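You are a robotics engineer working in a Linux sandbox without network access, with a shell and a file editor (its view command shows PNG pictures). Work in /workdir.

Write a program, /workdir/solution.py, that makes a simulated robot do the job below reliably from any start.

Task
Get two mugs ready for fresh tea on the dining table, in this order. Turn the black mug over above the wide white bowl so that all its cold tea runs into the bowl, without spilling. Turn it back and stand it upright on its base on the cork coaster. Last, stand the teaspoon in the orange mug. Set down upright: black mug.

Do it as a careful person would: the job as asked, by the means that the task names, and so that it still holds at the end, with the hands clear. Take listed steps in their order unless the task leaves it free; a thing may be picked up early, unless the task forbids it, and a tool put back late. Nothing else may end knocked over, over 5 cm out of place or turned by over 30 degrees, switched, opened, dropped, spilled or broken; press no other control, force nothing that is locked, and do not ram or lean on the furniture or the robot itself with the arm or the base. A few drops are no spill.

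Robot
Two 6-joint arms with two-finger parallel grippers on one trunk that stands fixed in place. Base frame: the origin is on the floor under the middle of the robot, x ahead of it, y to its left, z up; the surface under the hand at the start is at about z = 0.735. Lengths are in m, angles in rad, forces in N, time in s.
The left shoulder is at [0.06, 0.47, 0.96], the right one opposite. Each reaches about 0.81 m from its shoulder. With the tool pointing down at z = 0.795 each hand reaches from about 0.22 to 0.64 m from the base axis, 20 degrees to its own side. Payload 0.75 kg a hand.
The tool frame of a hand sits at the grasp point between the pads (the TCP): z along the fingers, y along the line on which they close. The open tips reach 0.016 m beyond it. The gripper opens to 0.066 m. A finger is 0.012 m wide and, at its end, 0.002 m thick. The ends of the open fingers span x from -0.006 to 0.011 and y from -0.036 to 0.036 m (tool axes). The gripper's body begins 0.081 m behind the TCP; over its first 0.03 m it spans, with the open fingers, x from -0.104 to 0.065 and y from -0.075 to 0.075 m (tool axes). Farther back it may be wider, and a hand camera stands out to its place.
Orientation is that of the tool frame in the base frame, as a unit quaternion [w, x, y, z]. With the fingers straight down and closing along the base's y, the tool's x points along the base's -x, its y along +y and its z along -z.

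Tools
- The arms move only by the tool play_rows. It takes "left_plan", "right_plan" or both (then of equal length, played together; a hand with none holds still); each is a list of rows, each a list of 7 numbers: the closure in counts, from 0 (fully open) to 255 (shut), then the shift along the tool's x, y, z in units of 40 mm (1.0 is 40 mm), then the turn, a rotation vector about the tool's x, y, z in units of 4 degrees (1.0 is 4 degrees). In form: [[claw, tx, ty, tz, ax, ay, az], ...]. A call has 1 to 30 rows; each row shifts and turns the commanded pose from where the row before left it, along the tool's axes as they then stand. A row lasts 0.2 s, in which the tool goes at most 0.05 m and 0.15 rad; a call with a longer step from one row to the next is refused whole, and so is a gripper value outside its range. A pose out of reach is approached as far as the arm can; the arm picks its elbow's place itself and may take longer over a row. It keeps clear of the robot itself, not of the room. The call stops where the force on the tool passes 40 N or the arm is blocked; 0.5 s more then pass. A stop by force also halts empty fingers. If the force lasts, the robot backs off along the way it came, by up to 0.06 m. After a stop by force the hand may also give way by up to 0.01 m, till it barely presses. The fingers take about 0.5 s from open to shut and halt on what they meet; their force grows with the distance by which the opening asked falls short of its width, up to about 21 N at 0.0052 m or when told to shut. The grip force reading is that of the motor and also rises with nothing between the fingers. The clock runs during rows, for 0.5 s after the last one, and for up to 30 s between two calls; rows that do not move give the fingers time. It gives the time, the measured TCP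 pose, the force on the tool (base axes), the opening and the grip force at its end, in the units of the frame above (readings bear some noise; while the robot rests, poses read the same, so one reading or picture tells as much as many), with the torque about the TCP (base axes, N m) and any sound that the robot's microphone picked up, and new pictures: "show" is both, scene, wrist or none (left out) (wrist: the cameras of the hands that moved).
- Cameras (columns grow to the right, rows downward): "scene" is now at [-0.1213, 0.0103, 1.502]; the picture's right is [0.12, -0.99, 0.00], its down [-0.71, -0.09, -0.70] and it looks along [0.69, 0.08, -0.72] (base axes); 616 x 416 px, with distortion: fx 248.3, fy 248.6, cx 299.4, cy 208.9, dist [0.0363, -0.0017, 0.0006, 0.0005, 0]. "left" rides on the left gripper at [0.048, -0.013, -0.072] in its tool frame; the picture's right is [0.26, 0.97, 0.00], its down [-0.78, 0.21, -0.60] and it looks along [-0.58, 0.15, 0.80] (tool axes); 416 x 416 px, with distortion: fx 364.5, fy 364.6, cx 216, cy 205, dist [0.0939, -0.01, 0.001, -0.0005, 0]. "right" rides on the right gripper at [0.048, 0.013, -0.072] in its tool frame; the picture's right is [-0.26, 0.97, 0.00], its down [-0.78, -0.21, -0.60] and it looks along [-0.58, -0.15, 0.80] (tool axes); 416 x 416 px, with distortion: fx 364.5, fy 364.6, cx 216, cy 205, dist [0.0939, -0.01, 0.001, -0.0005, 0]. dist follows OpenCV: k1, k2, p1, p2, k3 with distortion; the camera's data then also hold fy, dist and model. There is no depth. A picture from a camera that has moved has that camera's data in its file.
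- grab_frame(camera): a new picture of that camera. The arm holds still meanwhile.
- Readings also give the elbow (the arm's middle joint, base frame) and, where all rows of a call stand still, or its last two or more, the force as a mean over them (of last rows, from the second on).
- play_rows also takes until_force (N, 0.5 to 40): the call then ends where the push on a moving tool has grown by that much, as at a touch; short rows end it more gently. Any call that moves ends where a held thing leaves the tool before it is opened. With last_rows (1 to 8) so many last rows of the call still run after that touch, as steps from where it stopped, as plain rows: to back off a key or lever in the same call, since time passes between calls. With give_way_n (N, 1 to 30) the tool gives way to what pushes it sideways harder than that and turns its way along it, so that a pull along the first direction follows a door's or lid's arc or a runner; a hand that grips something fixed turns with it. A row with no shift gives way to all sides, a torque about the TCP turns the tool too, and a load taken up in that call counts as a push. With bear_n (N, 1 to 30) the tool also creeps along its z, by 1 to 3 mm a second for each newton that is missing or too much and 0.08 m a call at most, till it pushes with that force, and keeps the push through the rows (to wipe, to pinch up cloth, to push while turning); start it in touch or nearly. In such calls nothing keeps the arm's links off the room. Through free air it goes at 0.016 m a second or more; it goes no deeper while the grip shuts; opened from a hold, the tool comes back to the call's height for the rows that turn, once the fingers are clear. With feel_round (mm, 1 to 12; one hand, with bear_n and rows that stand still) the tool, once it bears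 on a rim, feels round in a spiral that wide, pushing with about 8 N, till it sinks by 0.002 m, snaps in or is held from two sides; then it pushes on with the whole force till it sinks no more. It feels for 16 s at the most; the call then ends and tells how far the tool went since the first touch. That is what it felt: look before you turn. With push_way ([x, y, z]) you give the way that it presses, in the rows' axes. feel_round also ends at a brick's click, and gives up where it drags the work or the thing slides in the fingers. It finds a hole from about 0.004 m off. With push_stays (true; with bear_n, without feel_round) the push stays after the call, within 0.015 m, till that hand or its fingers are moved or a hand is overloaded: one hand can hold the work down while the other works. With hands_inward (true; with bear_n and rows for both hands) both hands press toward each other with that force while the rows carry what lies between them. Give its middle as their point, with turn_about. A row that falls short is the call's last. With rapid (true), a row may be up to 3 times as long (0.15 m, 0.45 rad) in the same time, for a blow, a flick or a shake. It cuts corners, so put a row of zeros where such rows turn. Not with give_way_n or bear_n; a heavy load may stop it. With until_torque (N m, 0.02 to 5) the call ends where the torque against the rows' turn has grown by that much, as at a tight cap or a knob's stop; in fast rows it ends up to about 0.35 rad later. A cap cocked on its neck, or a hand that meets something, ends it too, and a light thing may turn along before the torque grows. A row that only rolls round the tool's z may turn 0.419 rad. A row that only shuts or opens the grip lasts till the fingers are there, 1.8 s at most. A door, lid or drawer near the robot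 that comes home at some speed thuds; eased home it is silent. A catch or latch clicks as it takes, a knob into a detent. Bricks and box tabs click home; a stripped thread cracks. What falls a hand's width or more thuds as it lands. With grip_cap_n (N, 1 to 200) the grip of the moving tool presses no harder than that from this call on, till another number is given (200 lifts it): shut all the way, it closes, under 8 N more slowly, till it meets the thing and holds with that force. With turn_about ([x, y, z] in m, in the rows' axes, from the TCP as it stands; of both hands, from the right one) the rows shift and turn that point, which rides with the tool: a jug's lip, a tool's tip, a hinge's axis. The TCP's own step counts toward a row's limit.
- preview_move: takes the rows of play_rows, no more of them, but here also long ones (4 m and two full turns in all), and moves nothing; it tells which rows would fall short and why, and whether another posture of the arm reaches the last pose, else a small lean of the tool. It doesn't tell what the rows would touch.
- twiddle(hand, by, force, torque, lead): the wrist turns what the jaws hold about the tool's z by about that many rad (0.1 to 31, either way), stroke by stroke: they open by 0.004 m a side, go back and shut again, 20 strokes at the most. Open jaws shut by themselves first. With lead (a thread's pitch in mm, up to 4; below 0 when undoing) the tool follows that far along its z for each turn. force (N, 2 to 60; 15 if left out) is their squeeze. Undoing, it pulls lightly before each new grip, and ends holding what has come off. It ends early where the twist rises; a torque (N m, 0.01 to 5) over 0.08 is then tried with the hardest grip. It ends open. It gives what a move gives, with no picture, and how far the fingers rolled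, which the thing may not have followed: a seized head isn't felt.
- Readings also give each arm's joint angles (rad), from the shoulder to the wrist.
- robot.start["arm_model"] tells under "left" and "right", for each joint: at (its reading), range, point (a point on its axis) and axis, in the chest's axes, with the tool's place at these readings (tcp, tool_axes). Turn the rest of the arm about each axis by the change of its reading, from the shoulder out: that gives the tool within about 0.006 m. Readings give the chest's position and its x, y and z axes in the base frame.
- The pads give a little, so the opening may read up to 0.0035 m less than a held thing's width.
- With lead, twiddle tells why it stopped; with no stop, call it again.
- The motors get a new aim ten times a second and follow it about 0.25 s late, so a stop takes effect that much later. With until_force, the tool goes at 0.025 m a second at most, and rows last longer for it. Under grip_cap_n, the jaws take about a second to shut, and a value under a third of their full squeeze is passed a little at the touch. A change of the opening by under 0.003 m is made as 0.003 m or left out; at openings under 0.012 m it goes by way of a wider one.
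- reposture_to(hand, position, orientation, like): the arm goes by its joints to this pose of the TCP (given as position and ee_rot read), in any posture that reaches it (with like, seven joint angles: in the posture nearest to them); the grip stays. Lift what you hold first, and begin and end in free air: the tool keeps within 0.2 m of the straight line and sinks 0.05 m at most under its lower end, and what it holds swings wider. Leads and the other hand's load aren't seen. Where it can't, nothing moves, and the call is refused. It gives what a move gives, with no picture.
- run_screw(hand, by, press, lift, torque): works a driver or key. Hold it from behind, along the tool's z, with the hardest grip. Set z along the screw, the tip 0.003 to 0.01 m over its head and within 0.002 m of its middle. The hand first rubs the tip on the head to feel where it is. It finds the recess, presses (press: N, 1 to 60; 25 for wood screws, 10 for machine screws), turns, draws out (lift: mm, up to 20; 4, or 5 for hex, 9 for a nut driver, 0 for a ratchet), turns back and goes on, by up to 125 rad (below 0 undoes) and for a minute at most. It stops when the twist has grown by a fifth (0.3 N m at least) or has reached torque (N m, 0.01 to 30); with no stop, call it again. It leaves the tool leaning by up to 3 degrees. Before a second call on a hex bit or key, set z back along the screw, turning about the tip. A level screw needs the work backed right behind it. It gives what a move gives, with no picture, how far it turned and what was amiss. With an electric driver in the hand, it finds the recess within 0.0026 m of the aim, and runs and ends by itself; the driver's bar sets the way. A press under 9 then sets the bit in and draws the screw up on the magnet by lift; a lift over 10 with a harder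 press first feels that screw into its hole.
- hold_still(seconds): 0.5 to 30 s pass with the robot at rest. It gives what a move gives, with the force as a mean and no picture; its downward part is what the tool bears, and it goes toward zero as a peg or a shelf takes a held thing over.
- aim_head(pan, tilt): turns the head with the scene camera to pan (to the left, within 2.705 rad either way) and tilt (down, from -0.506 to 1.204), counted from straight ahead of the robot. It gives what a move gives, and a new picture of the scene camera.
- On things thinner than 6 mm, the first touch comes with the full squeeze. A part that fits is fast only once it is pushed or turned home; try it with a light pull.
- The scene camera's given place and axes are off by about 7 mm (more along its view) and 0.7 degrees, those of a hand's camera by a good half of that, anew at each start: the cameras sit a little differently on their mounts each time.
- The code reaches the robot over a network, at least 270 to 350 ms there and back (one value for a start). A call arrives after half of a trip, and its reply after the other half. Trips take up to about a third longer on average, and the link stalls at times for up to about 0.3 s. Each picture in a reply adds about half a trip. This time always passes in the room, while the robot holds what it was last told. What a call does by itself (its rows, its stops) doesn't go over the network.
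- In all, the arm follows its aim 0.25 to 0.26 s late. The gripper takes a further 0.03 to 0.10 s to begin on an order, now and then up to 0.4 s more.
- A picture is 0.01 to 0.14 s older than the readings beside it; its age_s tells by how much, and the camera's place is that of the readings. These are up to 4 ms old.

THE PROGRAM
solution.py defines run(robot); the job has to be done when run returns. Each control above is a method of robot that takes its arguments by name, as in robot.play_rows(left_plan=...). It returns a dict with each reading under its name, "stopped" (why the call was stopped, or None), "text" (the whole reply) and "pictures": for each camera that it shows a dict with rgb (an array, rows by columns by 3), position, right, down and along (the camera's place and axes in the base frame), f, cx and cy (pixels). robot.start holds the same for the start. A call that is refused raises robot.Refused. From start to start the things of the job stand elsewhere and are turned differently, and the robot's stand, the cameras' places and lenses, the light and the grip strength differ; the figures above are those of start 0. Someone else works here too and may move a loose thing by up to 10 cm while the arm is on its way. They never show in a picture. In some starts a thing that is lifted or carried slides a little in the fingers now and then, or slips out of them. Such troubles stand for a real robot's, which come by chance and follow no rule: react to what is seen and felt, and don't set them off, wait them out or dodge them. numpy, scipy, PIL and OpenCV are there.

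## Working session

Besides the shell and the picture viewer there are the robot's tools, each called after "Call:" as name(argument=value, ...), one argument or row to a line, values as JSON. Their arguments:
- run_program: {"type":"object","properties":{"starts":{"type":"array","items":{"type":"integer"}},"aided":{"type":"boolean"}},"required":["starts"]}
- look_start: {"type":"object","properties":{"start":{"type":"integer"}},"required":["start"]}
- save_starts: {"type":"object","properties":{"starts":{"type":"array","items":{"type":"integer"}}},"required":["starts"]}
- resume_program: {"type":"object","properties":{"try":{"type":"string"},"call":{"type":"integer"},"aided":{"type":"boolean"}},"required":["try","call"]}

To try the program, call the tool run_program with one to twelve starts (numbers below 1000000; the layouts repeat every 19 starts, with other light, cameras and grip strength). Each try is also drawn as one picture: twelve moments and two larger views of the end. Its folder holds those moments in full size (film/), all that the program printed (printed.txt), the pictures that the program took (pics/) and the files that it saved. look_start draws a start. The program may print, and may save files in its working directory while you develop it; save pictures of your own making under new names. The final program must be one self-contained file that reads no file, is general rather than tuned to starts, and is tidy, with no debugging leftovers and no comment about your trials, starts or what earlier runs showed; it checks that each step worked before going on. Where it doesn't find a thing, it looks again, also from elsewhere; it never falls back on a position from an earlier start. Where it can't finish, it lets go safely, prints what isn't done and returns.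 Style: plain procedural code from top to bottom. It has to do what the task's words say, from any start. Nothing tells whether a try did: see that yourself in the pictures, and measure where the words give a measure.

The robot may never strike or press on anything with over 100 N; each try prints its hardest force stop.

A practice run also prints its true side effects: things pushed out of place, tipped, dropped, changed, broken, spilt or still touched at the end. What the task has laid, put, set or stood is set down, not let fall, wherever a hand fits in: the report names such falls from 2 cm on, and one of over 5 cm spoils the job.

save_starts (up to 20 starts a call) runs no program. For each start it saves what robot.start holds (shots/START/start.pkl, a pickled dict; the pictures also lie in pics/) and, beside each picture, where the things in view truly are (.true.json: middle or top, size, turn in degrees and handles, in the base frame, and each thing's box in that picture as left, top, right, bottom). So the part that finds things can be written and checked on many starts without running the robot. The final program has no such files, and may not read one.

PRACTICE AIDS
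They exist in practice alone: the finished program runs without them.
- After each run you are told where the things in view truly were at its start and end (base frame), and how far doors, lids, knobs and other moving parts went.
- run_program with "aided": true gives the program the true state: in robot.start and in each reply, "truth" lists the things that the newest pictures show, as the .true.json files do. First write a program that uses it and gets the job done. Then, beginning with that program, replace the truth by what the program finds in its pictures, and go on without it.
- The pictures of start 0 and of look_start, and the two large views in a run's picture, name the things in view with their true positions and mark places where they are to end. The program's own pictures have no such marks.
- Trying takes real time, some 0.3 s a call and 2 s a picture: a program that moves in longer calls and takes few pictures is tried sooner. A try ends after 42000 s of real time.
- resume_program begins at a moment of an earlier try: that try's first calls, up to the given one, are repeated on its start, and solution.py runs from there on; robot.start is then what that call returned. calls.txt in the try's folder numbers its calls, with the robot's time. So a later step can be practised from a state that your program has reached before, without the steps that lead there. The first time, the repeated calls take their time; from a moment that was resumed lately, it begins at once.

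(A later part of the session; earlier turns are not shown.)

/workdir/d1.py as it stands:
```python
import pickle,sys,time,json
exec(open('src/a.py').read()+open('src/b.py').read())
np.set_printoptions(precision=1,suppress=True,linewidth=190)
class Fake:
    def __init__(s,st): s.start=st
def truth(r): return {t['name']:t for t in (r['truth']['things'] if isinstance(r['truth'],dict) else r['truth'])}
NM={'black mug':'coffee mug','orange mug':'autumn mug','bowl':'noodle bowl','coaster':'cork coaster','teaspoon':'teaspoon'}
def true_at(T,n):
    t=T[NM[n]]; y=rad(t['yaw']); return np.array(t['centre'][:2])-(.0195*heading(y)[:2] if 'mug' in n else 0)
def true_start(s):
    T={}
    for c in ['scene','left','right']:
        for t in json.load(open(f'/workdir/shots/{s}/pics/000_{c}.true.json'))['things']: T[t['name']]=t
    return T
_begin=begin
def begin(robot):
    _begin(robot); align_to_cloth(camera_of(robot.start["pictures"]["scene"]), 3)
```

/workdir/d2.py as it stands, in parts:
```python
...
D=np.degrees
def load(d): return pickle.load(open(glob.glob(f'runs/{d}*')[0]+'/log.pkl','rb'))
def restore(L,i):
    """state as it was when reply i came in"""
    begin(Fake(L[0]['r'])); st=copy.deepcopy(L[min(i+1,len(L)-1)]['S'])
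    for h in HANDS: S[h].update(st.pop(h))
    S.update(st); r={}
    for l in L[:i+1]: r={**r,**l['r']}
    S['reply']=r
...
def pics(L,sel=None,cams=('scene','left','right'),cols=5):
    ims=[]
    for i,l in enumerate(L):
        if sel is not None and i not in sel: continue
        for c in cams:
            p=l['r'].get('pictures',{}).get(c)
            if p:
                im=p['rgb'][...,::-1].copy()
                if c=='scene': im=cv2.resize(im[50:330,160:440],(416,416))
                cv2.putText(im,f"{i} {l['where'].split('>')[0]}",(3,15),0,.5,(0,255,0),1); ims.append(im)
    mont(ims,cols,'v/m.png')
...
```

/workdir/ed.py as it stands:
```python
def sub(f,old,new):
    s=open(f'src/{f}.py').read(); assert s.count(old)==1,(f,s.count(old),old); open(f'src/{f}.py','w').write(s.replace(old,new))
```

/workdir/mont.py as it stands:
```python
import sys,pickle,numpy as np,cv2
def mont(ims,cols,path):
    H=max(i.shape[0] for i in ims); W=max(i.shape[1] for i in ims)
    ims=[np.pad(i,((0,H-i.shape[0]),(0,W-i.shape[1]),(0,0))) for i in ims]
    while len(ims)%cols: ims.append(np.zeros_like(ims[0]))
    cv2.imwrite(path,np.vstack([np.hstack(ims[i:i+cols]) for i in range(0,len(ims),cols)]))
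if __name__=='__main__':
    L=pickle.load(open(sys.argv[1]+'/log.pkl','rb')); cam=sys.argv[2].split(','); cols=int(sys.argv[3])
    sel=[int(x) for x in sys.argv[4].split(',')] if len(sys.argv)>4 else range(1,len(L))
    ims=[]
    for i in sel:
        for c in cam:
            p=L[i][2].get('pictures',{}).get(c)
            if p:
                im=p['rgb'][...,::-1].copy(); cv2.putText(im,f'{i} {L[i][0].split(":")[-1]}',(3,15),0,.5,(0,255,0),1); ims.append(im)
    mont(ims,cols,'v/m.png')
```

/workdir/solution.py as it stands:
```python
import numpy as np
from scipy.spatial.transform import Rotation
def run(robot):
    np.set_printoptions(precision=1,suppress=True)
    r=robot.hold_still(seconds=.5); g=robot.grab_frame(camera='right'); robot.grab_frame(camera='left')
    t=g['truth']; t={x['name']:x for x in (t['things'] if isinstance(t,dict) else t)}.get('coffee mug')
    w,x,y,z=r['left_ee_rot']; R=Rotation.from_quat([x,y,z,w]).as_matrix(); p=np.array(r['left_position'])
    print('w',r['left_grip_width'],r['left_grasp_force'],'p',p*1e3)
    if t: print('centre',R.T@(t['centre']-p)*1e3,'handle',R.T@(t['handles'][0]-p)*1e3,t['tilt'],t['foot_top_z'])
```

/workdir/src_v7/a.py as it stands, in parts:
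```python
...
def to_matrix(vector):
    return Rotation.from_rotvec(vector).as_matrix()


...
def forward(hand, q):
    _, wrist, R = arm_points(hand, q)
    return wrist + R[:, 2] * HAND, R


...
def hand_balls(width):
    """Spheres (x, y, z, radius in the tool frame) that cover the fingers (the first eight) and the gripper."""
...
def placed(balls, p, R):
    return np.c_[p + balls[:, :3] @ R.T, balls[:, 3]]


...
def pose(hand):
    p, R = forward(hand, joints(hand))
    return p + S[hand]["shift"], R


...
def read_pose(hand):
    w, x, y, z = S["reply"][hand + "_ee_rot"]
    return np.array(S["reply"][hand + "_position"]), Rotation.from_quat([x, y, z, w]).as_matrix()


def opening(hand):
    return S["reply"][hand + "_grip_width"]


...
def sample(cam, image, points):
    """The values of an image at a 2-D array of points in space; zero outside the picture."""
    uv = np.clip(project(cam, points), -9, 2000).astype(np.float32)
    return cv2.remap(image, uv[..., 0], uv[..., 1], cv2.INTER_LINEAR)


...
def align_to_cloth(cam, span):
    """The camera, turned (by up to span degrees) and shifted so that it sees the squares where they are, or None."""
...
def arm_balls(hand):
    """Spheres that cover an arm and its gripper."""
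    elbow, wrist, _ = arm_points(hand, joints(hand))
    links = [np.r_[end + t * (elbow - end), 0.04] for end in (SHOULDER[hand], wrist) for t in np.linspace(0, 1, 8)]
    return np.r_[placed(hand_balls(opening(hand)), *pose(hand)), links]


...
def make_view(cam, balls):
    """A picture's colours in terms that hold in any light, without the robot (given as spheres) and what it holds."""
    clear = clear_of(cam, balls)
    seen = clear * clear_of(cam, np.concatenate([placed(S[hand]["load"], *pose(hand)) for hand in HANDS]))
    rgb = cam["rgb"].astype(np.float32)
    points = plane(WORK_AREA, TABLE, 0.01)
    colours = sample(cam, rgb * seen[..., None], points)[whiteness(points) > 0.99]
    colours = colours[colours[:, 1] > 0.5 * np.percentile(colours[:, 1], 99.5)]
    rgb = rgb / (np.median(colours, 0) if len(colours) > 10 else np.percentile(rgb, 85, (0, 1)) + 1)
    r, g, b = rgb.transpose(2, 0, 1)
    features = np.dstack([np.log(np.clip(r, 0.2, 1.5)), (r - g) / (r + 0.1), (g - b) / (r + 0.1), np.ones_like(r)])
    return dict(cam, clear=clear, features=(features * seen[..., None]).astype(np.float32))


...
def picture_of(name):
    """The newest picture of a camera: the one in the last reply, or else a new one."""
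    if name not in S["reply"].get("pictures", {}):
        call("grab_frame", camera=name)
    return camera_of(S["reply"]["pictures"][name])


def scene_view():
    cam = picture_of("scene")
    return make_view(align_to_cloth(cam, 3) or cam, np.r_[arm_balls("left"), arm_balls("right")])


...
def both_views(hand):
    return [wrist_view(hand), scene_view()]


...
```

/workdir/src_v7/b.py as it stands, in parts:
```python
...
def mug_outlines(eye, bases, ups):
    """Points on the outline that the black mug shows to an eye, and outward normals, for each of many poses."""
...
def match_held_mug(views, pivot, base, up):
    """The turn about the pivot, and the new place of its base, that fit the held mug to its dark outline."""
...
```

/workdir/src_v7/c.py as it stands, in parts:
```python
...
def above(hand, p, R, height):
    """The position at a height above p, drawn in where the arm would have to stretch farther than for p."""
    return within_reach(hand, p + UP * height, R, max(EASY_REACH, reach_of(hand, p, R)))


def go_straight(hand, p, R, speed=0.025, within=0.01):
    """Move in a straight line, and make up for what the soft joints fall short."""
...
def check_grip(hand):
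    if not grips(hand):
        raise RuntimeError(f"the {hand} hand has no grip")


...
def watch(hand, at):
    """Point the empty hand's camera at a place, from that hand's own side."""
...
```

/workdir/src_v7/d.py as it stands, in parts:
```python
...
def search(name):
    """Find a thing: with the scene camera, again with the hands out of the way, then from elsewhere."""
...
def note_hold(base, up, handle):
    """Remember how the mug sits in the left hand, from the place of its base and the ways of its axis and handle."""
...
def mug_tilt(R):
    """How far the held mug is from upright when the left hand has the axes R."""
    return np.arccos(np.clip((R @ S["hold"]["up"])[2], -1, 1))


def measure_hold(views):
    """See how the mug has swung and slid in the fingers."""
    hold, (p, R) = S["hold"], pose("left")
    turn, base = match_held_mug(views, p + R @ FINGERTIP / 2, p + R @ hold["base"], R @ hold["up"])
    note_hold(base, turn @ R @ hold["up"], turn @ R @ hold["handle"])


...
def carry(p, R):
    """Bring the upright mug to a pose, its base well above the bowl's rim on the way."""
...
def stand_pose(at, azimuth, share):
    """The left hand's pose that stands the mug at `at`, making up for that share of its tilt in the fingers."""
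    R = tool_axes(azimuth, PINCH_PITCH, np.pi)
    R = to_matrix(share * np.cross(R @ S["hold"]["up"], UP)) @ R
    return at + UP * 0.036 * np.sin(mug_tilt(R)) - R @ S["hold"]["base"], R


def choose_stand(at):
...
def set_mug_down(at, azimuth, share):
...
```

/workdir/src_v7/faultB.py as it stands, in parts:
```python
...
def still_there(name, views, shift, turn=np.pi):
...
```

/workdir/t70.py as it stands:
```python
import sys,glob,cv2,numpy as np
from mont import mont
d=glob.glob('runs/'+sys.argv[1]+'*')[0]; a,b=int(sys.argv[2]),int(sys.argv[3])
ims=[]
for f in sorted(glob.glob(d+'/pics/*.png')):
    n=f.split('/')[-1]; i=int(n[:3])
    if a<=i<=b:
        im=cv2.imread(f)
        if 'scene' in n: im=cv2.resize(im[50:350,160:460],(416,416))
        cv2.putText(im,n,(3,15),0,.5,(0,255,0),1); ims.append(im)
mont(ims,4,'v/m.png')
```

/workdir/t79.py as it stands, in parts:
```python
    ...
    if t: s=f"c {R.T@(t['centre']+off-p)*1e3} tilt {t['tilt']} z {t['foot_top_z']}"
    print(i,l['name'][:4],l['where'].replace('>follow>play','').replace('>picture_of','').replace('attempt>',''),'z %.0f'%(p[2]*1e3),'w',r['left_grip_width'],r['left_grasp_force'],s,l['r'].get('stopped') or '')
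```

Call:
resume_program(
  try="025_start4005",
  call=14,
  aided=true,
)

```text
start 4005: the program ran to its end; ended at 31 s after 3 calls; force stops 0; side effects: mug is still touched; picture: runs/031_start4005/film.png
truly, at the start (base frame, m): coffee mug middle [0.309, 0.138, 0.781], turned -139.0 degrees; noodle bowl middle [0.539, 0.043, 0.773], turned 159.0 degrees; cork coaster middle [0.489, 0.336, 0.738], turned -132.0 degrees; teaspoon middle [0.428, -0.268, 0.74], turned -95.0 degrees; autumn mug middle [0.631, -0.22, 0.788], turned 8.0 degrees; oilcloth clip middle [0.232, -0.38, 0.723], turned 90.0 degrees; plastic box lid middle [0.625, -0.425, 0.988], turned 130.0 degrees
truly, at the end (base frame, m): coffee mug middle [0.302, 0.142, 0.783], turned -142.0 degrees; noodle bowl middle [0.539, 0.043, 0.773], turned 159.0 degrees; cork coaster middle [0.489, 0.336, 0.738], turned -132.0 degrees; teaspoon middle [0.428, -0.268, 0.74], turned -95.0 degrees; autumn mug middle [0.631, -0.22, 0.788], turned 8.0 degrees; plastic box lid middle [0.625, -0.425, 0.988], turned 130.0 degrees; plastic tub middle [0.445, -0.51, 0.805], turned 90.0 degrees; oilcloth clip middle [0.232, -0.38, 0.723], turned 90.0 degrees; round trivet middle [0.772, 0.061, 0.739], turned 90.0 degrees
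w 0.0065 32.6 p [350.2 138.5 813.5]
centre [-1.1 47.6 31.6] handle [41.4 75.3 40.3] 3 [0.734, 0.832]
```

Call:
resume_program(
  try="024_start3102",
  call=66,
  aided=true,
)

```text
start 3102: the program ran to its end; ended at 139 s after 3 calls; force stops 0; side effects: spilled 6 ml or g; mug is still touched; something was spilt; picture: runs/032_start3102/film.png
truly, at the start (base frame, m): coffee mug middle [0.349, 0.066, 0.781], turned 157.0 degrees; noodle bowl middle [0.593, 0.056, 0.773], turned 176.0 degrees; cork coaster middle [0.485, 0.294, 0.738], turned -132.0 degrees; teaspoon middle [0.443, -0.298, 0.74], turned 163.0 degrees; autumn mug middle [0.625, -0.234, 0.788], turned -170.0 degrees; oilcloth clip middle [0.282, -0.38, 0.723], turned 90.0 degrees
truly, at the end (base frame, m): coffee mug middle [0.535, 0.109, 0.906], turned -51.0 degrees; noodle bowl middle [0.594, 0.056, 0.773], turned 176.0 degrees; cork coaster middle [0.485, 0.294, 0.738], turned -132.0 degrees; teaspoon middle [0.443, -0.298, 0.74], turned 163.0 degrees; autumn mug middle [0.625, -0.234, 0.788], turned -170.0 degrees; oilcloth clip middle [0.282, -0.38, 0.723], turned 90.0 degrees; round trivet middle [0.822, 0.061, 0.739], turned 90.0 degrees; plastic tub middle [0.495, -0.51, 0.805], turned 90.0 degrees; plastic box lid middle [0.675, -0.425, 0.988], turned 130.0 degrees
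w 0.007 33.2 p [511.2  90.8 936.4]
centre [  3.5 -23.4  34.9] handle [45.6  6.2 42.9] 4 [0.856, 0.956]
```

Call:
resume_program(
  try="024_start3100",
  call=38,
  aided=true,
)

```text
start 3100: the program ran to its end; ended at 91 s after 3 calls; force stops 0; side effects: mug is still touched; mug does not stay where it was left; picture: runs/033_start3100/film.png
truly, at the start (base frame, m): coffee mug middle [0.298, 0.166, 0.781], turned -134.0 degrees; noodle bowl middle [0.479, -0.022, 0.773], turned -172.0 degrees; cork coaster middle [0.536, 0.163, 0.738], turned -156.0 degrees; teaspoon middle [0.359, -0.289, 0.74], turned -51.0 degrees; autumn mug middle [0.525, -0.226, 0.788], turned -102.0 degrees
truly, at the end (base frame, m): coffee mug middle [0.547, 0.134, 0.897], turned -76.0 degrees; noodle bowl middle [0.479, -0.022, 0.773], turned -172.0 degrees; cork coaster middle [0.536, 0.163, 0.738], turned -156.0 degrees; teaspoon middle [0.359, -0.289, 0.74], turned -51.0 degrees; autumn mug middle [0.525, -0.226, 0.788], turned -102.0 degrees; round trivet middle [0.772, 0.061, 0.739], turned 90.0 degrees; oilcloth clip middle [0.232, -0.38, 0.723], turned 90.0 degrees; plastic box lid middle [0.625, -0.425, 0.988], turned 130.0 degrees
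w 0.0036 32.7 p [558.5 183.8 925.2]
centre [20.2 40.5 36.2] handle [69.1 58.  32.5] 21 [0.829, 0.966]
```

```bash
cd /workdir; cp final_v2.py solution.py; python - <<'E'
import glob,cv2
from mont import mont
ims=[]
for d in ('031','030','026','032','033'):
    for f in sorted(glob.glob(f'runs/{d}*/pics/*left.png'))[-1:]:
        im=cv2.imread(f); cv2.putText(im,d,(3,15),0,.6,(0,255,0),2); ims.append(im); print(f)
mont(ims,3,'v/m.png')
E
```

```text
runs/031_start4005/pics/022_left.png
runs/030_start4005/pics/023_left.png
runs/026_start4005/pics/028_left.png
runs/032_start3102/pics/089_left.png
runs/033_start3100/pics/055_left.png
```

View /workdir/v/m.png

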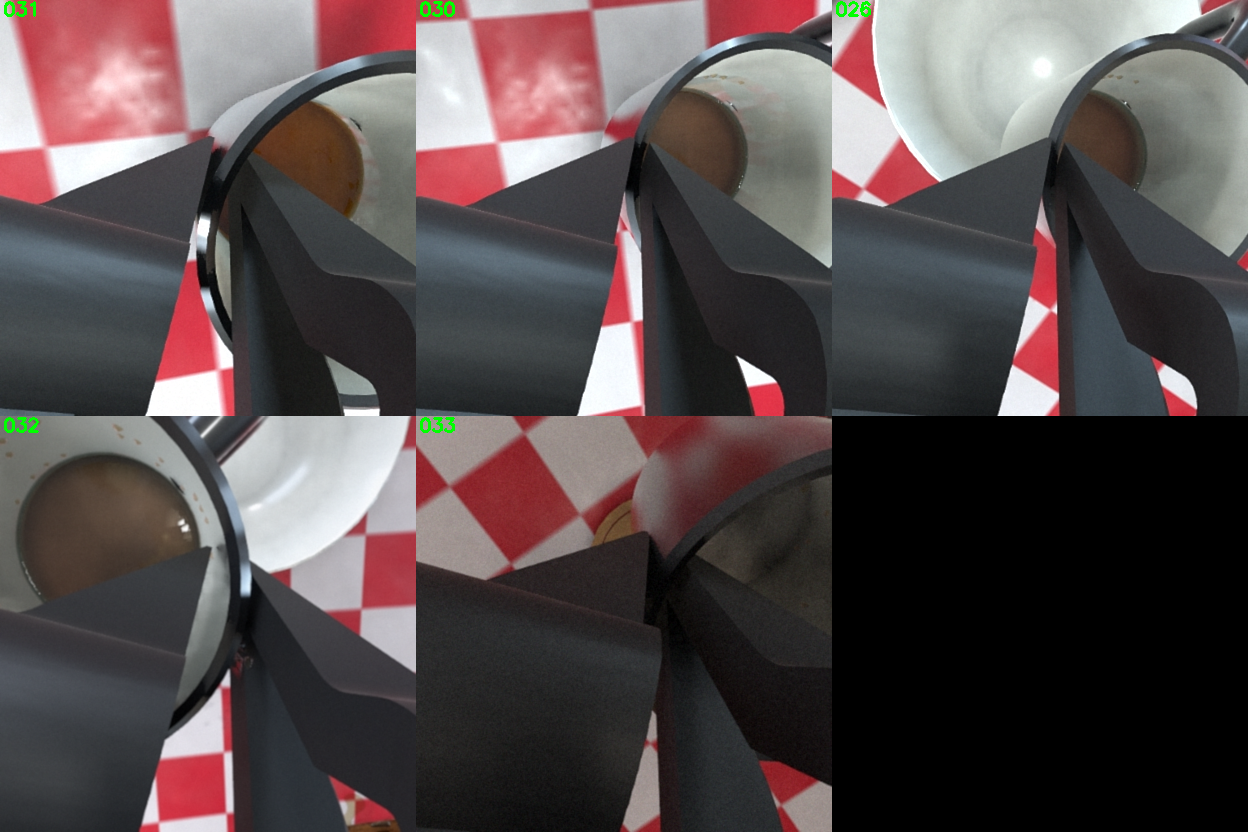

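```bash
cd /workdir; cat > t80.py <<'E'
exec(open('d2.py').read())
np.set_printoptions(precision=0,suppress=True,linewidth=220)
for d in sorted(glob.glob('runs/01[4-9]*')+glob.glob('runs/02[024]*')):
    if not glob.glob(d+'/log.pkl'): continue
    L=pickle.load(open(d+'/log.pkl','rb')); T0=truth(L[0]['r']); r={}; line=None
    for i,l in enumerate(L[:-1]):
        r={**r,**l['r']}
        if i==0 or l['name']!='play_rows' or 'left_plan' not in l['kw']: continue
        st=L[i+1]['S']; t=truth(l['r']).get('coffee mug') if l['r'].get('truth') else None
        def rim():
            if not t: return None
            q=np.delete(np.array(r['left_joint angles']),2)+st['left']['offset']; p,R=forward('left',q); p=p+st['left']['shift']
            off=np.r_[st['things']['bowl']['at'][:2]-true_at(T0,'bowl'),0]
            return R.T@(t['centre']+off-p)
        if 'pick_up_mug>set_claw' in l['where']:
            if line: print(line)
            c0=rim(); line=d[5:].ljust(14)+' %.1f |'%(r['left_grip_width']*1e3); on=True
        elif line and on:
            if 'recover' in l['where'] or 'set_mug' in l['where']: on=False; continue
            c=rim(); s='?' if c is None or c0 is None else '%.0f'%((c-c0)@np.array([-np.cos(rad(65)),0,np.sin(rad(65))])*1e3)
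            line+=' %s%.1f(%s,%s°)'%('T' if 'tip_mug' in l['where'] else '',r['left_grip_width']*1e3,s,t['tilt'] if t else '?')
            if 'tip_mug' in l['where']: on=False
    if line: print(line)
E
python t80.py
```

```text
014_start11    7.5 | 7.1(0,5°) 6.8(1,8°) 6.6(2,6°) 6.6(2,7°) 6.5(-1,26°) 6.5(-2,50°) 6.3(-2,80°) 6.1(-5,105°) 6.1(-10,128°) 6.0(-9,148°) 6.0(-9,91°) 5.3(-4,37°) 5.3(-4,18°) 5.3(-4,19°) 5.3(-4,19°) 5.1(-2,13°) 4.9(-1,14°) 4.9(-1,15°) 4.9(-0,14°)
014_start2     7.2 | 6.4(4,3°) 6.4(4,3°) 6.4(3,3°) 6.4(3,4°) 6.4(3,26°) 6.2(2,49°) 6.2(-2,82°) 6.2(-4,108°) 6.5(-7,136°) 6.5(-5,157°) 6.5(-7,97°) 4.9(4,61°) 4.9(9,15°) 4.9(8,18°) 4.9(7,17°) 4.9(9,1°) 4.9(8,1°)
014_start5     6.8 | 3.7(45,21°) 0.0(98,0°)
014_start5     7.8 | 0.0(51,0°)
014_start5     7.5 | 7.1(3,3°) 7.1(2,3°) 7.1(4,3°) 7.1(3,3°) 5.8(7,34°) 5.8(6,53°) 5.8(-1,73°) 5.1(-0,100°) 5.1(-0,127°) 5.1(0,145°) 5.1(0,93°) 5.1(3,60°) 5.1(5,19°) 5.1(7,19°) 5.1(6,18°) 5.1(7,1°) 5.1(7,2°)
014_start7     6.9 | 6.6(1,2°) 6.6(0,2°) 6.6(0,1°) 6.6(1,2°) 6.6(1,24°) 6.6(0,51°) 6.6(0,82°) 6.6(1,111°) 6.6(3,142°) 6.6(2,161°) 6.6(0,101°) 6.3(0,33°) 6.3(2,5°) 6.3(2,4°) 6.3(2,4°) 6.3(2,2°) 6.3(1,1°)
015_start0     6.7 | 6.1(4,5°) 6.1(4,5°) 6.1(5,6°) 6.1(4,6°) 5.9(4,25°) 5.1(-2,47°) 5.1(-3,76°) 4.9(-5,104°) 4.9(-5,134°) 4.9(-6,155°) 5.1(-6,95°) 4.9(-2,29°) 4.7(-2,9°) 4.7(-2,8°) 4.7(-2,9°) 4.7(-2,8°) 4.7(-2,9°)
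015_start1     6.4 | 5.8(1,2°) 5.8(1,3°) 5.8(2,3°) 5.8(1,2°) 5.8(1,23°) 5.8(1,48°) 5.8(2,81°) 5.8(2,109°) 5.8(1,139°) 5.8(0,160°) 5.8(1,100°) 5.4(-1,32°) 5.4(1,4°) 5.4(-1,5°) 5.4(-0,5°) 5.4(-0,1°) 5.4(-0,2°) 5.4(-1,1°) 5.4(-1,1°)
015_start3     7.0 | 5.3(1,7°) 5.3(1,7°) 5.3(1,7°) 5.3(-0,7°) 5.1(-0,24°) 5.1(-0,47°) 4.8(-3,77°) 4.4(-5,103°) 4.4(-3,130°) 4.4(-3,151°) 4.4(-5,94°) 4.1(-5,33°) 3.9(-3,18°) 3.9(-4,19°) 3.9(-4,18°) 3.9(-2,2°) 3.9(-3,2°)
015_start4     7.8 | 7.8(2,2°) 7.8(1,2°) 7.8(1,3°) 7.8(1,2°) 7.8(1,23°) 7.8(-0,45°) 7.4(-2,77°) 7.4(-2,107°) 7.4(-2,138°) 7.4(-2,160°) 7.4(-2,97°) 7.4(-2,50°) 7.4(-1,6°) 7.4(-1,6°) 7.4(-1,6°) 7.0(-1,1°) 7.0(-0,1°)
015_start5     7.1 | 5.4(4,7°) 5.4(3,7°) 5.4(5,7°) 5.4(4,7°) 5.4(5,29°) 5.1(4,49°) 5.1(0,79°) 5.1(-2,105°) 5.1(-2,134°) 5.1(-3,155°) 4.1(1,94°) 4.1(4,59°) 4.1(6,16°) 4.1(7,18°) 4.1(7,17°) 4.1(7,1°) 4.1(7,2°)
015_start6     6.5 | 6.5(1,1°) 6.5(1,2°) 6.5(2,3°) 6.5(2,3°) 6.5(1,25°) 6.2(1,47°) 6.2(-2,80°) 6.2(-1,111°) 6.2(-1,140°) 6.2(0,160°) 6.2(-2,101°) 6.2(-1,54°) 6.2(3,3°) 6.2(-1,4°) 6.2(-1,4°) 6.2(0,1°) 6.2(0,0°)
015_start8     7.1 | 7.1(1,2°) 7.1(3,2°) 7.1(2,1°) 6.9(1,2°) 6.9(1,25°) 6.9(1,48°) 6.9(-0,82°) 6.9(-1,111°) 6.9(0,141°) 6.9(0,160°) 6.9(-1,100°) 6.9(0,54°) 6.7(2,4°) 6.7(1,4°) 6.7(1,4°) 6.7(2,4°) 6.7(2,3°)
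015_start9     7.6 | 7.6(3,2°) 7.6(2,2°) 7.6(2,2°) 7.6(1,2°) 6.9(4,24°) 6.9(3,49°) 6.6(-1,75°) 6.6(-2,104°) 6.6(-1,134°) 6.6(-0,155°) 6.6(-1,95°) 6.2(5,34°) 5.3(6,15°) 5.0(7,17°) 5.0(9,17°) 5.0(9,5°) 5.0(7,5°)
016_start10    7.1 | 7.1(1,1°) 7.1(1,1°) 7.1(-0,1°) 7.1(0,1°) 7.1(-1,23°) 7.1(-1,45°) 6.8(-6,77°) 6.8(-7,107°) 6.1(-6,136°) 6.1(-6,157°) 4.8(-9,93°) 4.8(-7,54°) 4.4(-5,12°) 4.4(-5,12°) 4.4(-4,12°) 4.4(-4,4°) 4.4(-4,4°) 4.4(-4,4°)
016_start12    7.0 | 6.0(3,5°) 5.8(1,5°) 5.8(2,5°) 5.8(2,5°) 5.8(2,28°) 5.8(1,49°) 5.8(-2,80°) 5.8(-3,89°)
016_start13    7.7 | 7.7(-0,1°) 7.5(0,1°) 7.5(1,2°) 7.5(1,1°) 7.5(-0,23°) 7.5(0,49°) 7.5(-3,81°) 7.4(-5,109°) 7.4(-5,139°) 7.4(-3,160°) 7.4(-6,98°) 7.2(0,33°) 7.2(2,4°) 7.0(3,7°) 7.0(3,6°) 7.0(4,4°) 7.0(4,3°)
016_start14    7.4 | 7.8(0,1°) 0.0(128,12°)
016_start14    6.7 | 6.3(3,1°) 6.3(3,2°) 6.3(3,2°) 6.3(2,2°) 6.3(3,24°) 6.3(4,50°) 5.9(3,81°) 5.9(4,111°) 5.9(5,140°) 5.9(4,160°) 5.9(3,101°) 5.2(3,33°) 4.8(5,13°) 4.8(7,13°) 4.8(6,14°) 4.8(7,3°) 4.8(7,3°)
016_start15    6.5 | 5.9(0,3°) 0.0(118,0°)
016_start15    6.8 | 5.5(3,6°) 5.5(2,6°) 4.9(2,8°) 4.9(-0,9°) 4.9(1,24°) 4.9(1,49°) 4.7(-1,77°) 4.7(-1,105°) 4.7(-1,133°) 4.6(-3,149°) 4.4(-3,94°) 4.4(-2,32°) 4.2(-2,13°) 4.2(-1,15°) 4.2(-1,13°) 4.2(-2,3°) 4.2(-3,4°)
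016_start16    6.8 | 6.6(3,2°) 6.6(3,3°) 6.6(3,2°) 6.6(3,2°) 6.6(3,26°) 6.3(4,49°) 5.3(5,81°) 5.3(4,107°) 5.3(6,135°) 5.3(7,153°) 5.3(4,99°) 4.5(6,71°)
016_start17    7.4 | 4.6(-1,9°) 4.6(-2,9°) 4.6(-3,9°) 4.6(-3,10°) 4.5(-3,24°) 4.5(-3,46°) 4.5(-6,76°) 4.5(-6,104°) 4.5(-6,132°) 4.5(-5,152°) 4.5(-6,94°) 4.5(-5,30°) 4.5(-5,11°) 4.5(-4,12°) 4.5(-3,12°) 4.5(-4,4°) 4.5(-3,4°)
016_start18    7.8 | 7.6(2,1°) 7.6(3,1°) 7.6(3,1°) 7.6(3,1°) 7.6(3,23°) 7.5(2,48°) 7.2(-1,77°) 7.2(-1,107°) 7.2(1,138°) 7.2(0,160°) 7.2(-1,98°) 7.0(-0,26°) 6.7(4,6°) 6.7(5,6°) 6.7(6,6°) 6.7(6,5°) 6.7(6,5°)
017_start0     7.8 | 7.8(3,3°) 7.8(3,4°) 7.8(3,4°) 7.8(3,3°) T7.8(3,26°)
017_start12    7.0 | 6.1(2,5°) 6.1(3,4°) 6.1(3,4°) 6.1(3,5°) T6.1(2,29°)
017_start16    7.2 | 7.0(2,2°) 7.0(2,2°) 6.2(5,9°) 6.0(5,10°) T5.5(7,36°)
017_start2     7.2 | 5.6(3,6°) 5.6(3,6°) 5.6(4,7°) 5.6(3,7°) T5.6(3,30°)
018_start13    6.2 | 5.9(2,3°) 5.9(2,3°) 5.9(1,5°) 5.9(1,5°) T5.9(1,26°)
018_start17    7.4 | 5.0(-2,8°) 4.8(-1,8°) 4.8(-2,8°) 4.8(-3,9°) 4.8(-3,9°) T4.6(-2,27°)
018_start5     7.1 | 5.4(3,7°) 5.4(4,7°) 5.4(5,7°) 5.4(4,6°) T5.4(4,30°)
018_start6     6.7 | 6.5(1,2°) 6.5(0,2°) 6.5(3,3°) 6.5(2,2°) T6.5(0,27°)
019_start10    7.1 | 0.0(52,0°)
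019_start10    7.1 | 7.1(0,2°) 7.1(-1,2°) 7.1(-1,3°) 7.1(-1,3°) T7.1(-2,25°)
019_start7     7.3 | 6.6(2,4°) 6.6(3,4°) 6.6(4,3°) 6.6(3,3°) T6.6(2,26°)
020_start4     7.4 | 7.4(0,2°) 7.4(-1,1°) 7.4(1,2°) 7.4(-0,3°) T7.4(1,24°)
022_start2000  7.0 | 5.9(3,4°) 5.9(2,4°) 5.9(3,4°) 5.9(4,4°) T5.6(3,29°)
022_start2001  6.5 | 6.5(1,1°) 6.3(1,2°) 6.0(5,7°) 6.0(4,6°) T5.7(4,30°)
022_start2006  7.8 | 7.8(1,2°) 7.8(2,2°) 7.1(1,5°) 7.1(2,5°) T7.0(1,27°)
022_start2009  7.6 | 7.6(3,3°) 7.3(3,3°) 7.3(2,4°) 7.3(3,3°) T7.3(2,28°)
024_start2000  7.0 | 5.6(4,6°) 5.6(4,7°) 5.6(6,6°) 5.6(5,6°) T5.6(5,31°)
024_start2001  6.5 | 6.5(0,1°) 0.0(147,89°)
024_start2006  7.8 | 7.8(1,2°) 7.8(2,2°) 7.8(2,1°) 7.8(2,1°) T7.8(-1,26°)
024_start3100  7.0 | 5.0(-0,7°) 5.0(1,7°) 5.0(-0,7°) 5.0(-1,7°) T4.8(0,28°)
024_start3101  6.6 | 6.6(-0,1°) 6.6(0,1°) 6.6(1,1°) 6.6(0,1°) T6.6(0,24°)
024_start3102  6.7 | 4.8(5,8°) 0.0(130,0°)
024_start3102  7.7 | 12.2(30,24°)
024_start3102  7.4 | 7.0(0,4°) 7.0(-0,4°) 7.0(0,5°) 7.0(0,4°) T7.0(1,29°)
024_start3103  6.7 | 6.7(0,0°) 6.7(0,1°) 6.7(2,2°) 6.7(2,1°) T6.7(1,25°)
024_start3104  7.0 | 0.0(47,0°)
024_start3104  6.8 | 6.8(1,2°) 6.8(1,2°) 6.8(2,2°) 6.8(1,2°) T5.6(6,29°)
```

```bash
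cd /workdir; cat > t81.py <<'E'
exec(open('d2.py').read())
np.set_printoptions(precision=0,suppress=True,linewidth=220)
out=[]
for d in sorted(glob.glob('runs/01[4-9]*')+glob.glob('runs/02[024]*')+[g for a in sys.argv[1:] for g in glob.glob('runs/'+a+'*')]):
    if not glob.glob(d+'/log.pkl'): continue
    L=pickle.load(open(d+'/log.pkl','rb')); T0=truth(L[0]['r'])
    for i,l in enumerate(L[:-2]):
        if i==0 or 'right' not in l['r'].get('pictures',{}) or 'scene' not in L[i+1]['r'].get('pictures',{}) or not len(l['S']['left']['load']): continue
        if 'hold' not in l['S'] or 'base' not in l['S']['hold']: continue
        restore(L,i+1); S['hold']=copy.deepcopy(l['S']['hold']); S['left']['load']=l['S']['left']['load']
        p,R=pose('left')
        if mug_tilt(R)>rad(15) and 'coaster' not in l['where']: continue
        t=truth(L[i+1]['r']).get('coffee mug') if L[i+1]['r'].get('truth') else None
        if not t: continue
        sv=scene_view(); S['reply']['pictures']=l['r']['pictures']
        cam=picture_of('right'); arm=S['right']; pr,Rr=pose('right'); cam=dict(cam,position=pr+Rr@arm['mount'],axes=Rr@arm['camera']['axes']); cam=align_to_cloth(cam,3) or cam
        Rr=cam['axes']@arm['camera']['axes'].T; pr=cam['position']-Rr@arm['mount']
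        rv=make_view(cam,np.r_[placed(hand_balls(opening('right'))[:8],pr,Rr),arm_balls('left')])
        off=np.r_[S['things']['bowl']['at'][:2]-true_at(T0,'bowl'),0]
        for v in (sv,rv): v.pop('features')
        out.append(dict(run=d[5:],i=i,where=l['where'].replace('attempt>','').split('>both')[0],views=[rv,sv],p=p,R=R,hold=S['hold'],centre=t['centre']+off,tilt=t['tilt']))
pickle.dump(out,open('holds.pkl','wb')); print(len(out), {w:sum(o['where']==w for o in out) for w in {o['where'] for o in out}})
E
python t81.py; grep -l "Not done" runs/021*/printed.txt | while read f; do echo $f; head -3 $f; done
```

```text
170 {'empty_mug>begin_pouring': 23, 'stand_mug>put_mug_on_coaster': 87, 'empty_mug': 60}
runs/021_start2000/printed.txt
Trouble: the teaspoon is out of sight
Trouble: the teaspoon is out of sight
Trouble: the teaspoon is out of sight
runs/021_start2001/printed.txt
Trouble: the teaspoon is out of sight
Trouble: the teaspoon was not found
Trouble: the teaspoon was not found
runs/021_start2006/printed.txt
Trouble: the right arm was stopped (stopped in row 9 (right hand): the held thing left the tool; the commanded pose is now the measured one)
Trouble: the teaspoon is out of sight
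Trouble: the teaspoon is out of sight
runs/021_start2009/printed.txt
Trouble: the left arm was stopped (stopped in row 7 (left hand): the held thing left the tool; the commanded pose is now the measured one)
Trouble: the black mug was not found
Trouble: the black mug was not found
```

```bash
cd /workdir; head -30 runs/021_start2009/calls.txt | tr '\n' ';'; python t70.py 021_start2009 8 32
```

```text
1 3.3 s play_rows;2 3.6 s grab_frame;3 7.4 s play_rows;4 8.8 s aim_head;5 17.9 s play_rows;6 18.2 s grab_frame;7 18.7 s grab_frame;8 20.7 s play_rows;9 20.9 s grab_frame;10 21.5 s grab_frame;11 22.8 s play_rows;12 24.6 s play_rows;13 26.2 s play_rows;14 28.0 s play_rows;15 30.4 s play_rows;16 32.5 s play_rows;17 35.6 s play_rows;18 37.8 s hold_still;19 38.8 s play_rows;20 40.4 s play_rows;21 41.5 s play_rows;22 42.9 s play_rows;23 44.3 s play_rows;24 49.3 s play_rows;25 51.7 s play_rows;26 52.0 s grab_frame;27 53.8 s play_rows;28 54.8 s play_rows;29 56.2 s aim_head;30 58.8 s aim_head;
```

View /workdir/v/m.png

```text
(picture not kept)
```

```bash
cd /workdir; cat > t82.py <<'E'
exec(open('d2.py').read())
np.set_printoptions(precision=1,suppress=True,linewidth=220)
from multiprocessing import Pool
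cv2.setNumThreads(1)
def match(views, pivot, base, up, sz, stages, n=3000, k=.004):
    images = [cv2.GaussianBlur(np.log(view["rgb"][..., 0].astype(np.float32) + 25), (0, 0), 0.6) for view in views]
    spread = np.array([0.2, 0.2, 1e-6, 0.004, 0.004, sz])
    noise, best = np.random.default_rng(0), np.zeros(6)
    for scale, gap in stages:
        trials = best + np.r_[np.zeros((1, 6)), noise.normal(size=(n, 6))] * spread * scale
        turns = to_matrix(trials[:, :3])
        bases = pivot + turns @ (base - pivot) + trials[:, 3:]
        score = -k * ((trials / spread) ** 2).sum(1)
        for view, image in zip(views, images):
            points, normals = mug_outlines(view["position"], bases, turns @ up)
            outside, inside = points + gap * normals, points - gap * normals
            contrast = np.clip(sample(view, image, outside) - sample(view, image, inside), -0.2, 0.7)
            seen = sample(view, view["clear"], outside) * sample(view, view["clear"], inside)
            score += (seen * contrast + (1 - seen) * 0.3).mean(1)
        i = score.argmax()
        best = trials[i]
    return turns[i], bases[i]
H=pickle.load(open('holds.pkl','rb'))
OLD=((1, 0.006), (0.5, 0.004), (0.25, 0.004), (0.1, 0.004))
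NEW=((1, 0.008), (0.7,0.006),(0.4, 0.004), (0.2, 0.004), (0.1, 0.004))
V={'old':(.004,OLD),'wide':(.012,OLD),'wide5':(.012,NEW)}
def one(a):
    name,slide,j=a; o=H[j]; p,R,h=o['p']+UP*slide,o['R'],o['hold']
    pivot=p+R@FINGERTIP/2
    turn,base=match(o['views'],pivot,p+R@h['base'],R@h['up'],*V[name]); up=turn@R@h['up']; hd=turn@R@h['handle']
    depth=.092-(p+R@FINGERTIP-base)@up
    return np.r_[(base+up*.046+hd*.0195-o['centre'])*1e3,D(np.arccos(up[2]))-o['tilt'],depth*1e3]
if __name__=='__main__':
  with Pool(2) as P:
    for name in V:
        for slide in (0,.025):
            if name=='old' and slide: continue
            t=time.time(); E=np.array(P.map(one,[(name,slide,j) for j in range(len(H))]))
            for w,m in (('pour',np.array(['coaster' not in o['where'] for o in H])),('coaster',np.array(['coaster' in o['where'] for o in H]))):
                e=E[m]; print(name,slide,w,'mean',e.mean(0),'sd',e.std(0),'maxabs',abs(e[:,:4]).max(0),'depth range',np.sort(e[:,4])[[0,1,2,-3,-2,-1]],'%.2fs'%((time.time()-t)/len(H)*2),flush=True)
E
OMP_NUM_THREADS=1 OPENBLAS_NUM_THREADS=1 python t82.py
```

```text
old 0 pour mean [ 1.6  1.4  0.5 -0.4 27.6] sd [2.6 2.2 2.1 1.4 2.1] maxabs [ 8.3  7.7 11.   3.4] depth range [22.  22.6 23.9 32.  32.5 33.3] 0.23s
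old 0 coaster mean [ 1.3  0.9  0.6  0.7 28.5] sd [2.5 2.4 1.6 1.9 2.6] maxabs [7.4 6.3 3.8 6.1] depth range [22.  22.6 23.  33.9 35.1 35.4] 0.23s
wide 0 pour mean [ 1.4  1.3  0.6 -0.2 27.7] sd [2.6 2.2 2.3 1.5 2.7] maxabs [ 8.   7.9 11.5  3.8] depth range [18.6 20.8 21.3 32.4 32.4 35.3] 0.23s
wide 0 coaster mean [ 1.3  0.9  0.7  0.4 28.4] sd [2.5 2.5 1.5 1.8 2.7] maxabs [7.7 7.2 4.1 5.7] depth range [22.  22.6 23.  33.4 33.9 35.6] 0.23s
wide 0.025 pour mean [ 1.1  1.2  0.9 -0.3  3.9] sd [2.6 2.2 2.4 1.5 2.9] maxabs [ 8.6  7.3 12.8  3.5] depth range [-5.6 -2.7 -2.   9.8 10.  13.5] 0.21s
wide 0.025 coaster mean [1.1 0.6 0.7 1.  4.8] sd [2.5 2.6 1.6 2.2 2.6] maxabs [7.3 6.  4.3 7.5] depth range [-1.5 -1.3 -1.2  9.2 10.9 13.1] 0.21s
wide5 0 pour mean [ 1.6  1.4  0.4 -0.  27.4] sd [2.5 2.1 2.2 1.5 2.7] maxabs [ 8.1  7.6 10.8  3.6] depth range [18.5 18.9 21.2 32.1 32.7 35.7] 0.28s
wide5 0 coaster mean [ 1.3  0.8  0.6  0.6 28.6] sd [2.5 2.5 1.6 1.9 2.8] maxabs [7.8 7.  3.9 4.8] depth range [21.2 22.7 22.8 33.3 33.8 34. ] 0.28s
wide5 0.025 pour mean [ 1.3  1.2  0.8 -0.3  3.8] sd [2.4 2.  2.1 1.5 2.9] maxabs [8.6 7.5 5.6 4. ] depth range [-5.3 -2.8 -2.1  9.6  9.6 13.8] 0.29s
wide5 0.025 coaster mean [1.  0.6 0.9 0.8 4.6] sd [2.3 2.4 1.6 2.1 2.6] maxabs [7.1 5.8 4.7 5.9] depth range [-1.6 -0.3  0.   9.7  9.7 13.2] 0.29s
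```

```bash
cd /workdir; cat > e6.py <<'E'
from ed import sub
sub('b', "spread = np.array([0.2, 0.2, 1e-6, 0.004, 0.004, 0.004])", "spread = np.array([0.2, 0.2, 1e-6, 0.004, 0.004, 0.012])")
sub('d', "PINCH_DEPTH = 0.027\n", "PINCH_DEPTH = 0.027\nLEAST_DEPTH = 0.015\n")
sub('d', '''def measure_hold(views):
    """See how the mug has swung and slid in the fingers."""
    hold, (p, R) = S["hold"], pose("left")
    turn, base = match_held_mug(views, p + R @ FINGERTIP / 2, p + R @ hold["base"], R @ hold["up"])
    note_hold(base, turn @ R @ hold["up"], turn @ R @ hold["handle"])


def pick_up_mug():
    search("black mug")
''', '''def seen_hold(views):
    """The held mug's base, axis and handle as the views show them, after it has swung and slid in the fingers."""
    hold, (p, R) = S["hold"], pose("left")
    turn, base = match_held_mug(views, p + R @ FINGERTIP / 2, p + R @ hold["base"], R @ hold["up"])
    return base, turn @ R @ hold["up"], turn @ R @ hold["handle"]


def check_pinch(views):
    """A mug that has slid down until it hangs by its very rim is put back, to be taken anew."""
    base, up, handle = seen_hold(views)
    p, R = pose("left")
    if SIZE["black mug"][1] - (p + R @ FINGERTIP - base) @ up < LEAST_DEPTH:
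        note_hold(base, up, handle)
        put_mug_back()
        raise RuntimeError("the black mug has slid in the fingers")


def pick_up_mug():
    watch("right", search("black mug")["at"])
''')
sub('d', 'S["hold"] = dict(side=side, taken_from=at)', 'S["hold"] = dict(side=side, azimuth=azimuth, taken_from=at)')
sub('d', '''    go_straight("left", p + UP * 0.04, R, 0.01, 0.008)
    check_grip("left")
''', '''    go_straight("left", p + UP * 0.04, R, 0.01, 0.008)
    check_grip("left")
    check_pinch(both_views("right"))
''')
sub('d', '''        carry(*poses[0])
        if still_there("bowl", both_views("right"), 0.012):
''', '''        carry(*poses[0])
        views = both_views("right")
        check_pinch(views)
        if still_there("bowl", views, 0.012):
''')
sub('d', '''        views = both_views("right")
        measure_hold(views)
        if still_there("coaster", views, 0.012):
            azimuth''', '''        views = both_views("right")
        note_hold(*seen_hold(views))
        if still_there("coaster", views, 0.012):
            azimuth''')
sub('d', "            measure_hold(views)\n", "            note_hold(*seen_hold(views))\n")
sub('d', '''def put_mug_on_coaster():
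''', '''def put_mug_back():
    at, azimuth = S["hold"]["taken_from"], S["hold"]["azimuth"]
    p, R = stand_pose(at, azimuth, 0)
    if np.linalg.norm(p - pose("left")[0]) > 0.06:
        carry(above("left", p, R, 0.11), R)
    set_mug_down(at, azimuth, 0)


def put_mug_on_coaster():
''')
sub('e', '''        at = S["hold"]["taken_from"]
        azimuth, share = choose_stand(at)
        p, R = stand_pose(at, azimuth, share)
        carry(above("left", p, R, 0.11), R)
        set_mug_down(at, azimuth, share)
''', '''        put_mug_back()
''')
E
python e6.py; . ./mk.sh; mkdev; python -c "import ast;ast.parse(open('solution.py').read())"; grep -n "measure_hold" src/*.py; cat src/faultA.py src/faultB.py
```

```text
_find, _tip, _turn = find, tip_mug, turn_joints
F = dict(tip=0, back=0, blind={"teaspoon": 4, "black mug": 4, "coaster": 4, "orange mug": 4, "bowl": 4})
def find(name, views, near=False):
    if F["blind"].get(name, 0) and len(views) == 1 and views[0]["rgb"].shape[1] > 500:
        F["blind"][name] -= 1
        return None
    t = _find(name, views, near)
    if len(views) == 1 and views[0]["rgb"].shape[1] < 500: print("wrist find", name, t and (t["at"].round(3), round(float(t["score"]), 2)))
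    return t
def tip_mug(path, tilts, angle, rate):
    if abs(angle - rad(112)) < .01 and not F["tip"]:
        F["tip"] = 1; _tip(path, tilts, rad(90), rate)
        S["left"].update(aim=read_pose("left"), sag=np.zeros(6), lean=np.zeros(6)); raise RuntimeError("test: mid pour")
    _tip(path, tilts, angle, rate)
def turn_joints(hand, end, step=0.06):
    if sys._getframe(1).f_code.co_name == "turn_back":
        F["back"] += 1
        if F["back"] == 2:
            _turn(hand, (joints(hand) + end) / 2, step)
            S["left"].update(aim=read_pose("left"), sag=np.zeros(6), lean=np.zeros(6)); raise RuntimeError("test: mid turn back")
    _turn(hand, end, step)


_still = still_there
F = dict(bowl=0)
def still_there(name, views, shift, turn=np.pi):
    ok = _still(name, views, shift, turn)
    if name == "bowl":
        F["bowl"] += 1
        if F["bowl"] == 2:
            print("test: bowl moved"); return False
    if name == "coaster":
        raise RuntimeError("test: coaster")
    return ok
```

Call:
run_program(
  starts=[4005,5],
  aided=true,
)

```text
start 4005: the program ran to its end; ended at 212 s after 116 calls; force stops 0; side effects: none; picture: runs/034_start4005/film.png
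truly, at the start (base frame, m): coffee mug middle [0.309, 0.138, 0.781], turned -139.0 degrees; noodle bowl middle [0.539, 0.043, 0.773], turned 159.0 degrees; cork coaster middle [0.489, 0.336, 0.738], turned -132.0 degrees; teaspoon middle [0.428, -0.268, 0.74], turned -95.0 degrees; autumn mug middle [0.631, -0.22, 0.788], turned 8.0 degrees; oilcloth clip middle [0.232, -0.38, 0.723], turned 90.0 degrees; plastic box lid middle [0.625, -0.425, 0.988], turned 130.0 degrees
truly, at the end (base frame, m): coffee mug middle [0.499, 0.318, 0.787], turned -58.0 degrees; noodle bowl middle [0.539, 0.043, 0.773], turned 159.0 degrees; cork coaster middle [0.489, 0.336, 0.738], turned -132.0 degrees; teaspoon middle [0.628, -0.23, 0.803], turned 72.0 degrees; autumn mug middle [0.631, -0.22, 0.788], turned 8.0 degrees; plastic box lid middle [0.625, -0.425, 0.988], turned 130.0 degrees; plastic tub middle [0.445, -0.51, 0.805], turned 90.0 degrees; oilcloth clip middle [0.232, -0.38, 0.723], turned 90.0 degrees
The job is done.
calls 117 t 211.5

start 5: the program ran to its end; ended at 329 s after 163 calls; force stops 0; side effects: something was spilt; picture: runs/034_start5/film.png
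truly, at the start (base frame, m): coffee mug middle [0.349, 0.066, 0.781], turned 157.0 degrees; noodle bowl middle [0.593, 0.056, 0.773], turned 176.0 degrees; cork coaster middle [0.485, 0.294, 0.738], turned -132.0 degrees; teaspoon middle [0.444, -0.297, 0.74], turned 163.0 degrees; autumn mug middle [0.625, -0.234, 0.788], turned -170.0 degrees
truly, at the end (base frame, m): coffee mug middle [0.466, 0.292, 0.787], turned 169.0 degrees; noodle bowl middle [0.593, 0.056, 0.773], turned 176.0 degrees; cork coaster middle [0.485, 0.294, 0.738], turned -132.0 degrees; teaspoon middle [0.655, -0.23, 0.8], turned 87.0 degrees; autumn mug middle [0.625, -0.234, 0.788], turned -170.0 degrees; plastic tub middle [0.495, -0.51, 0.805], turned 90.0 degrees; oilcloth clip middle [0.282, -0.38, 0.723], turned 90.0 degrees; plastic box lid middle [0.675, -0.425, 0.988], turned 130.0 degrees
Trouble: the left arm was stopped (stopped in row 4 (left hand): the held thing left the tool; the commanded pose is now the measured one)
Trouble: the right arm was stopped (stopped in row 5 (right hand): the held thing left the tool; the commanded pose is now the measured one)
The job is done.
calls 164 t 328.5
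```

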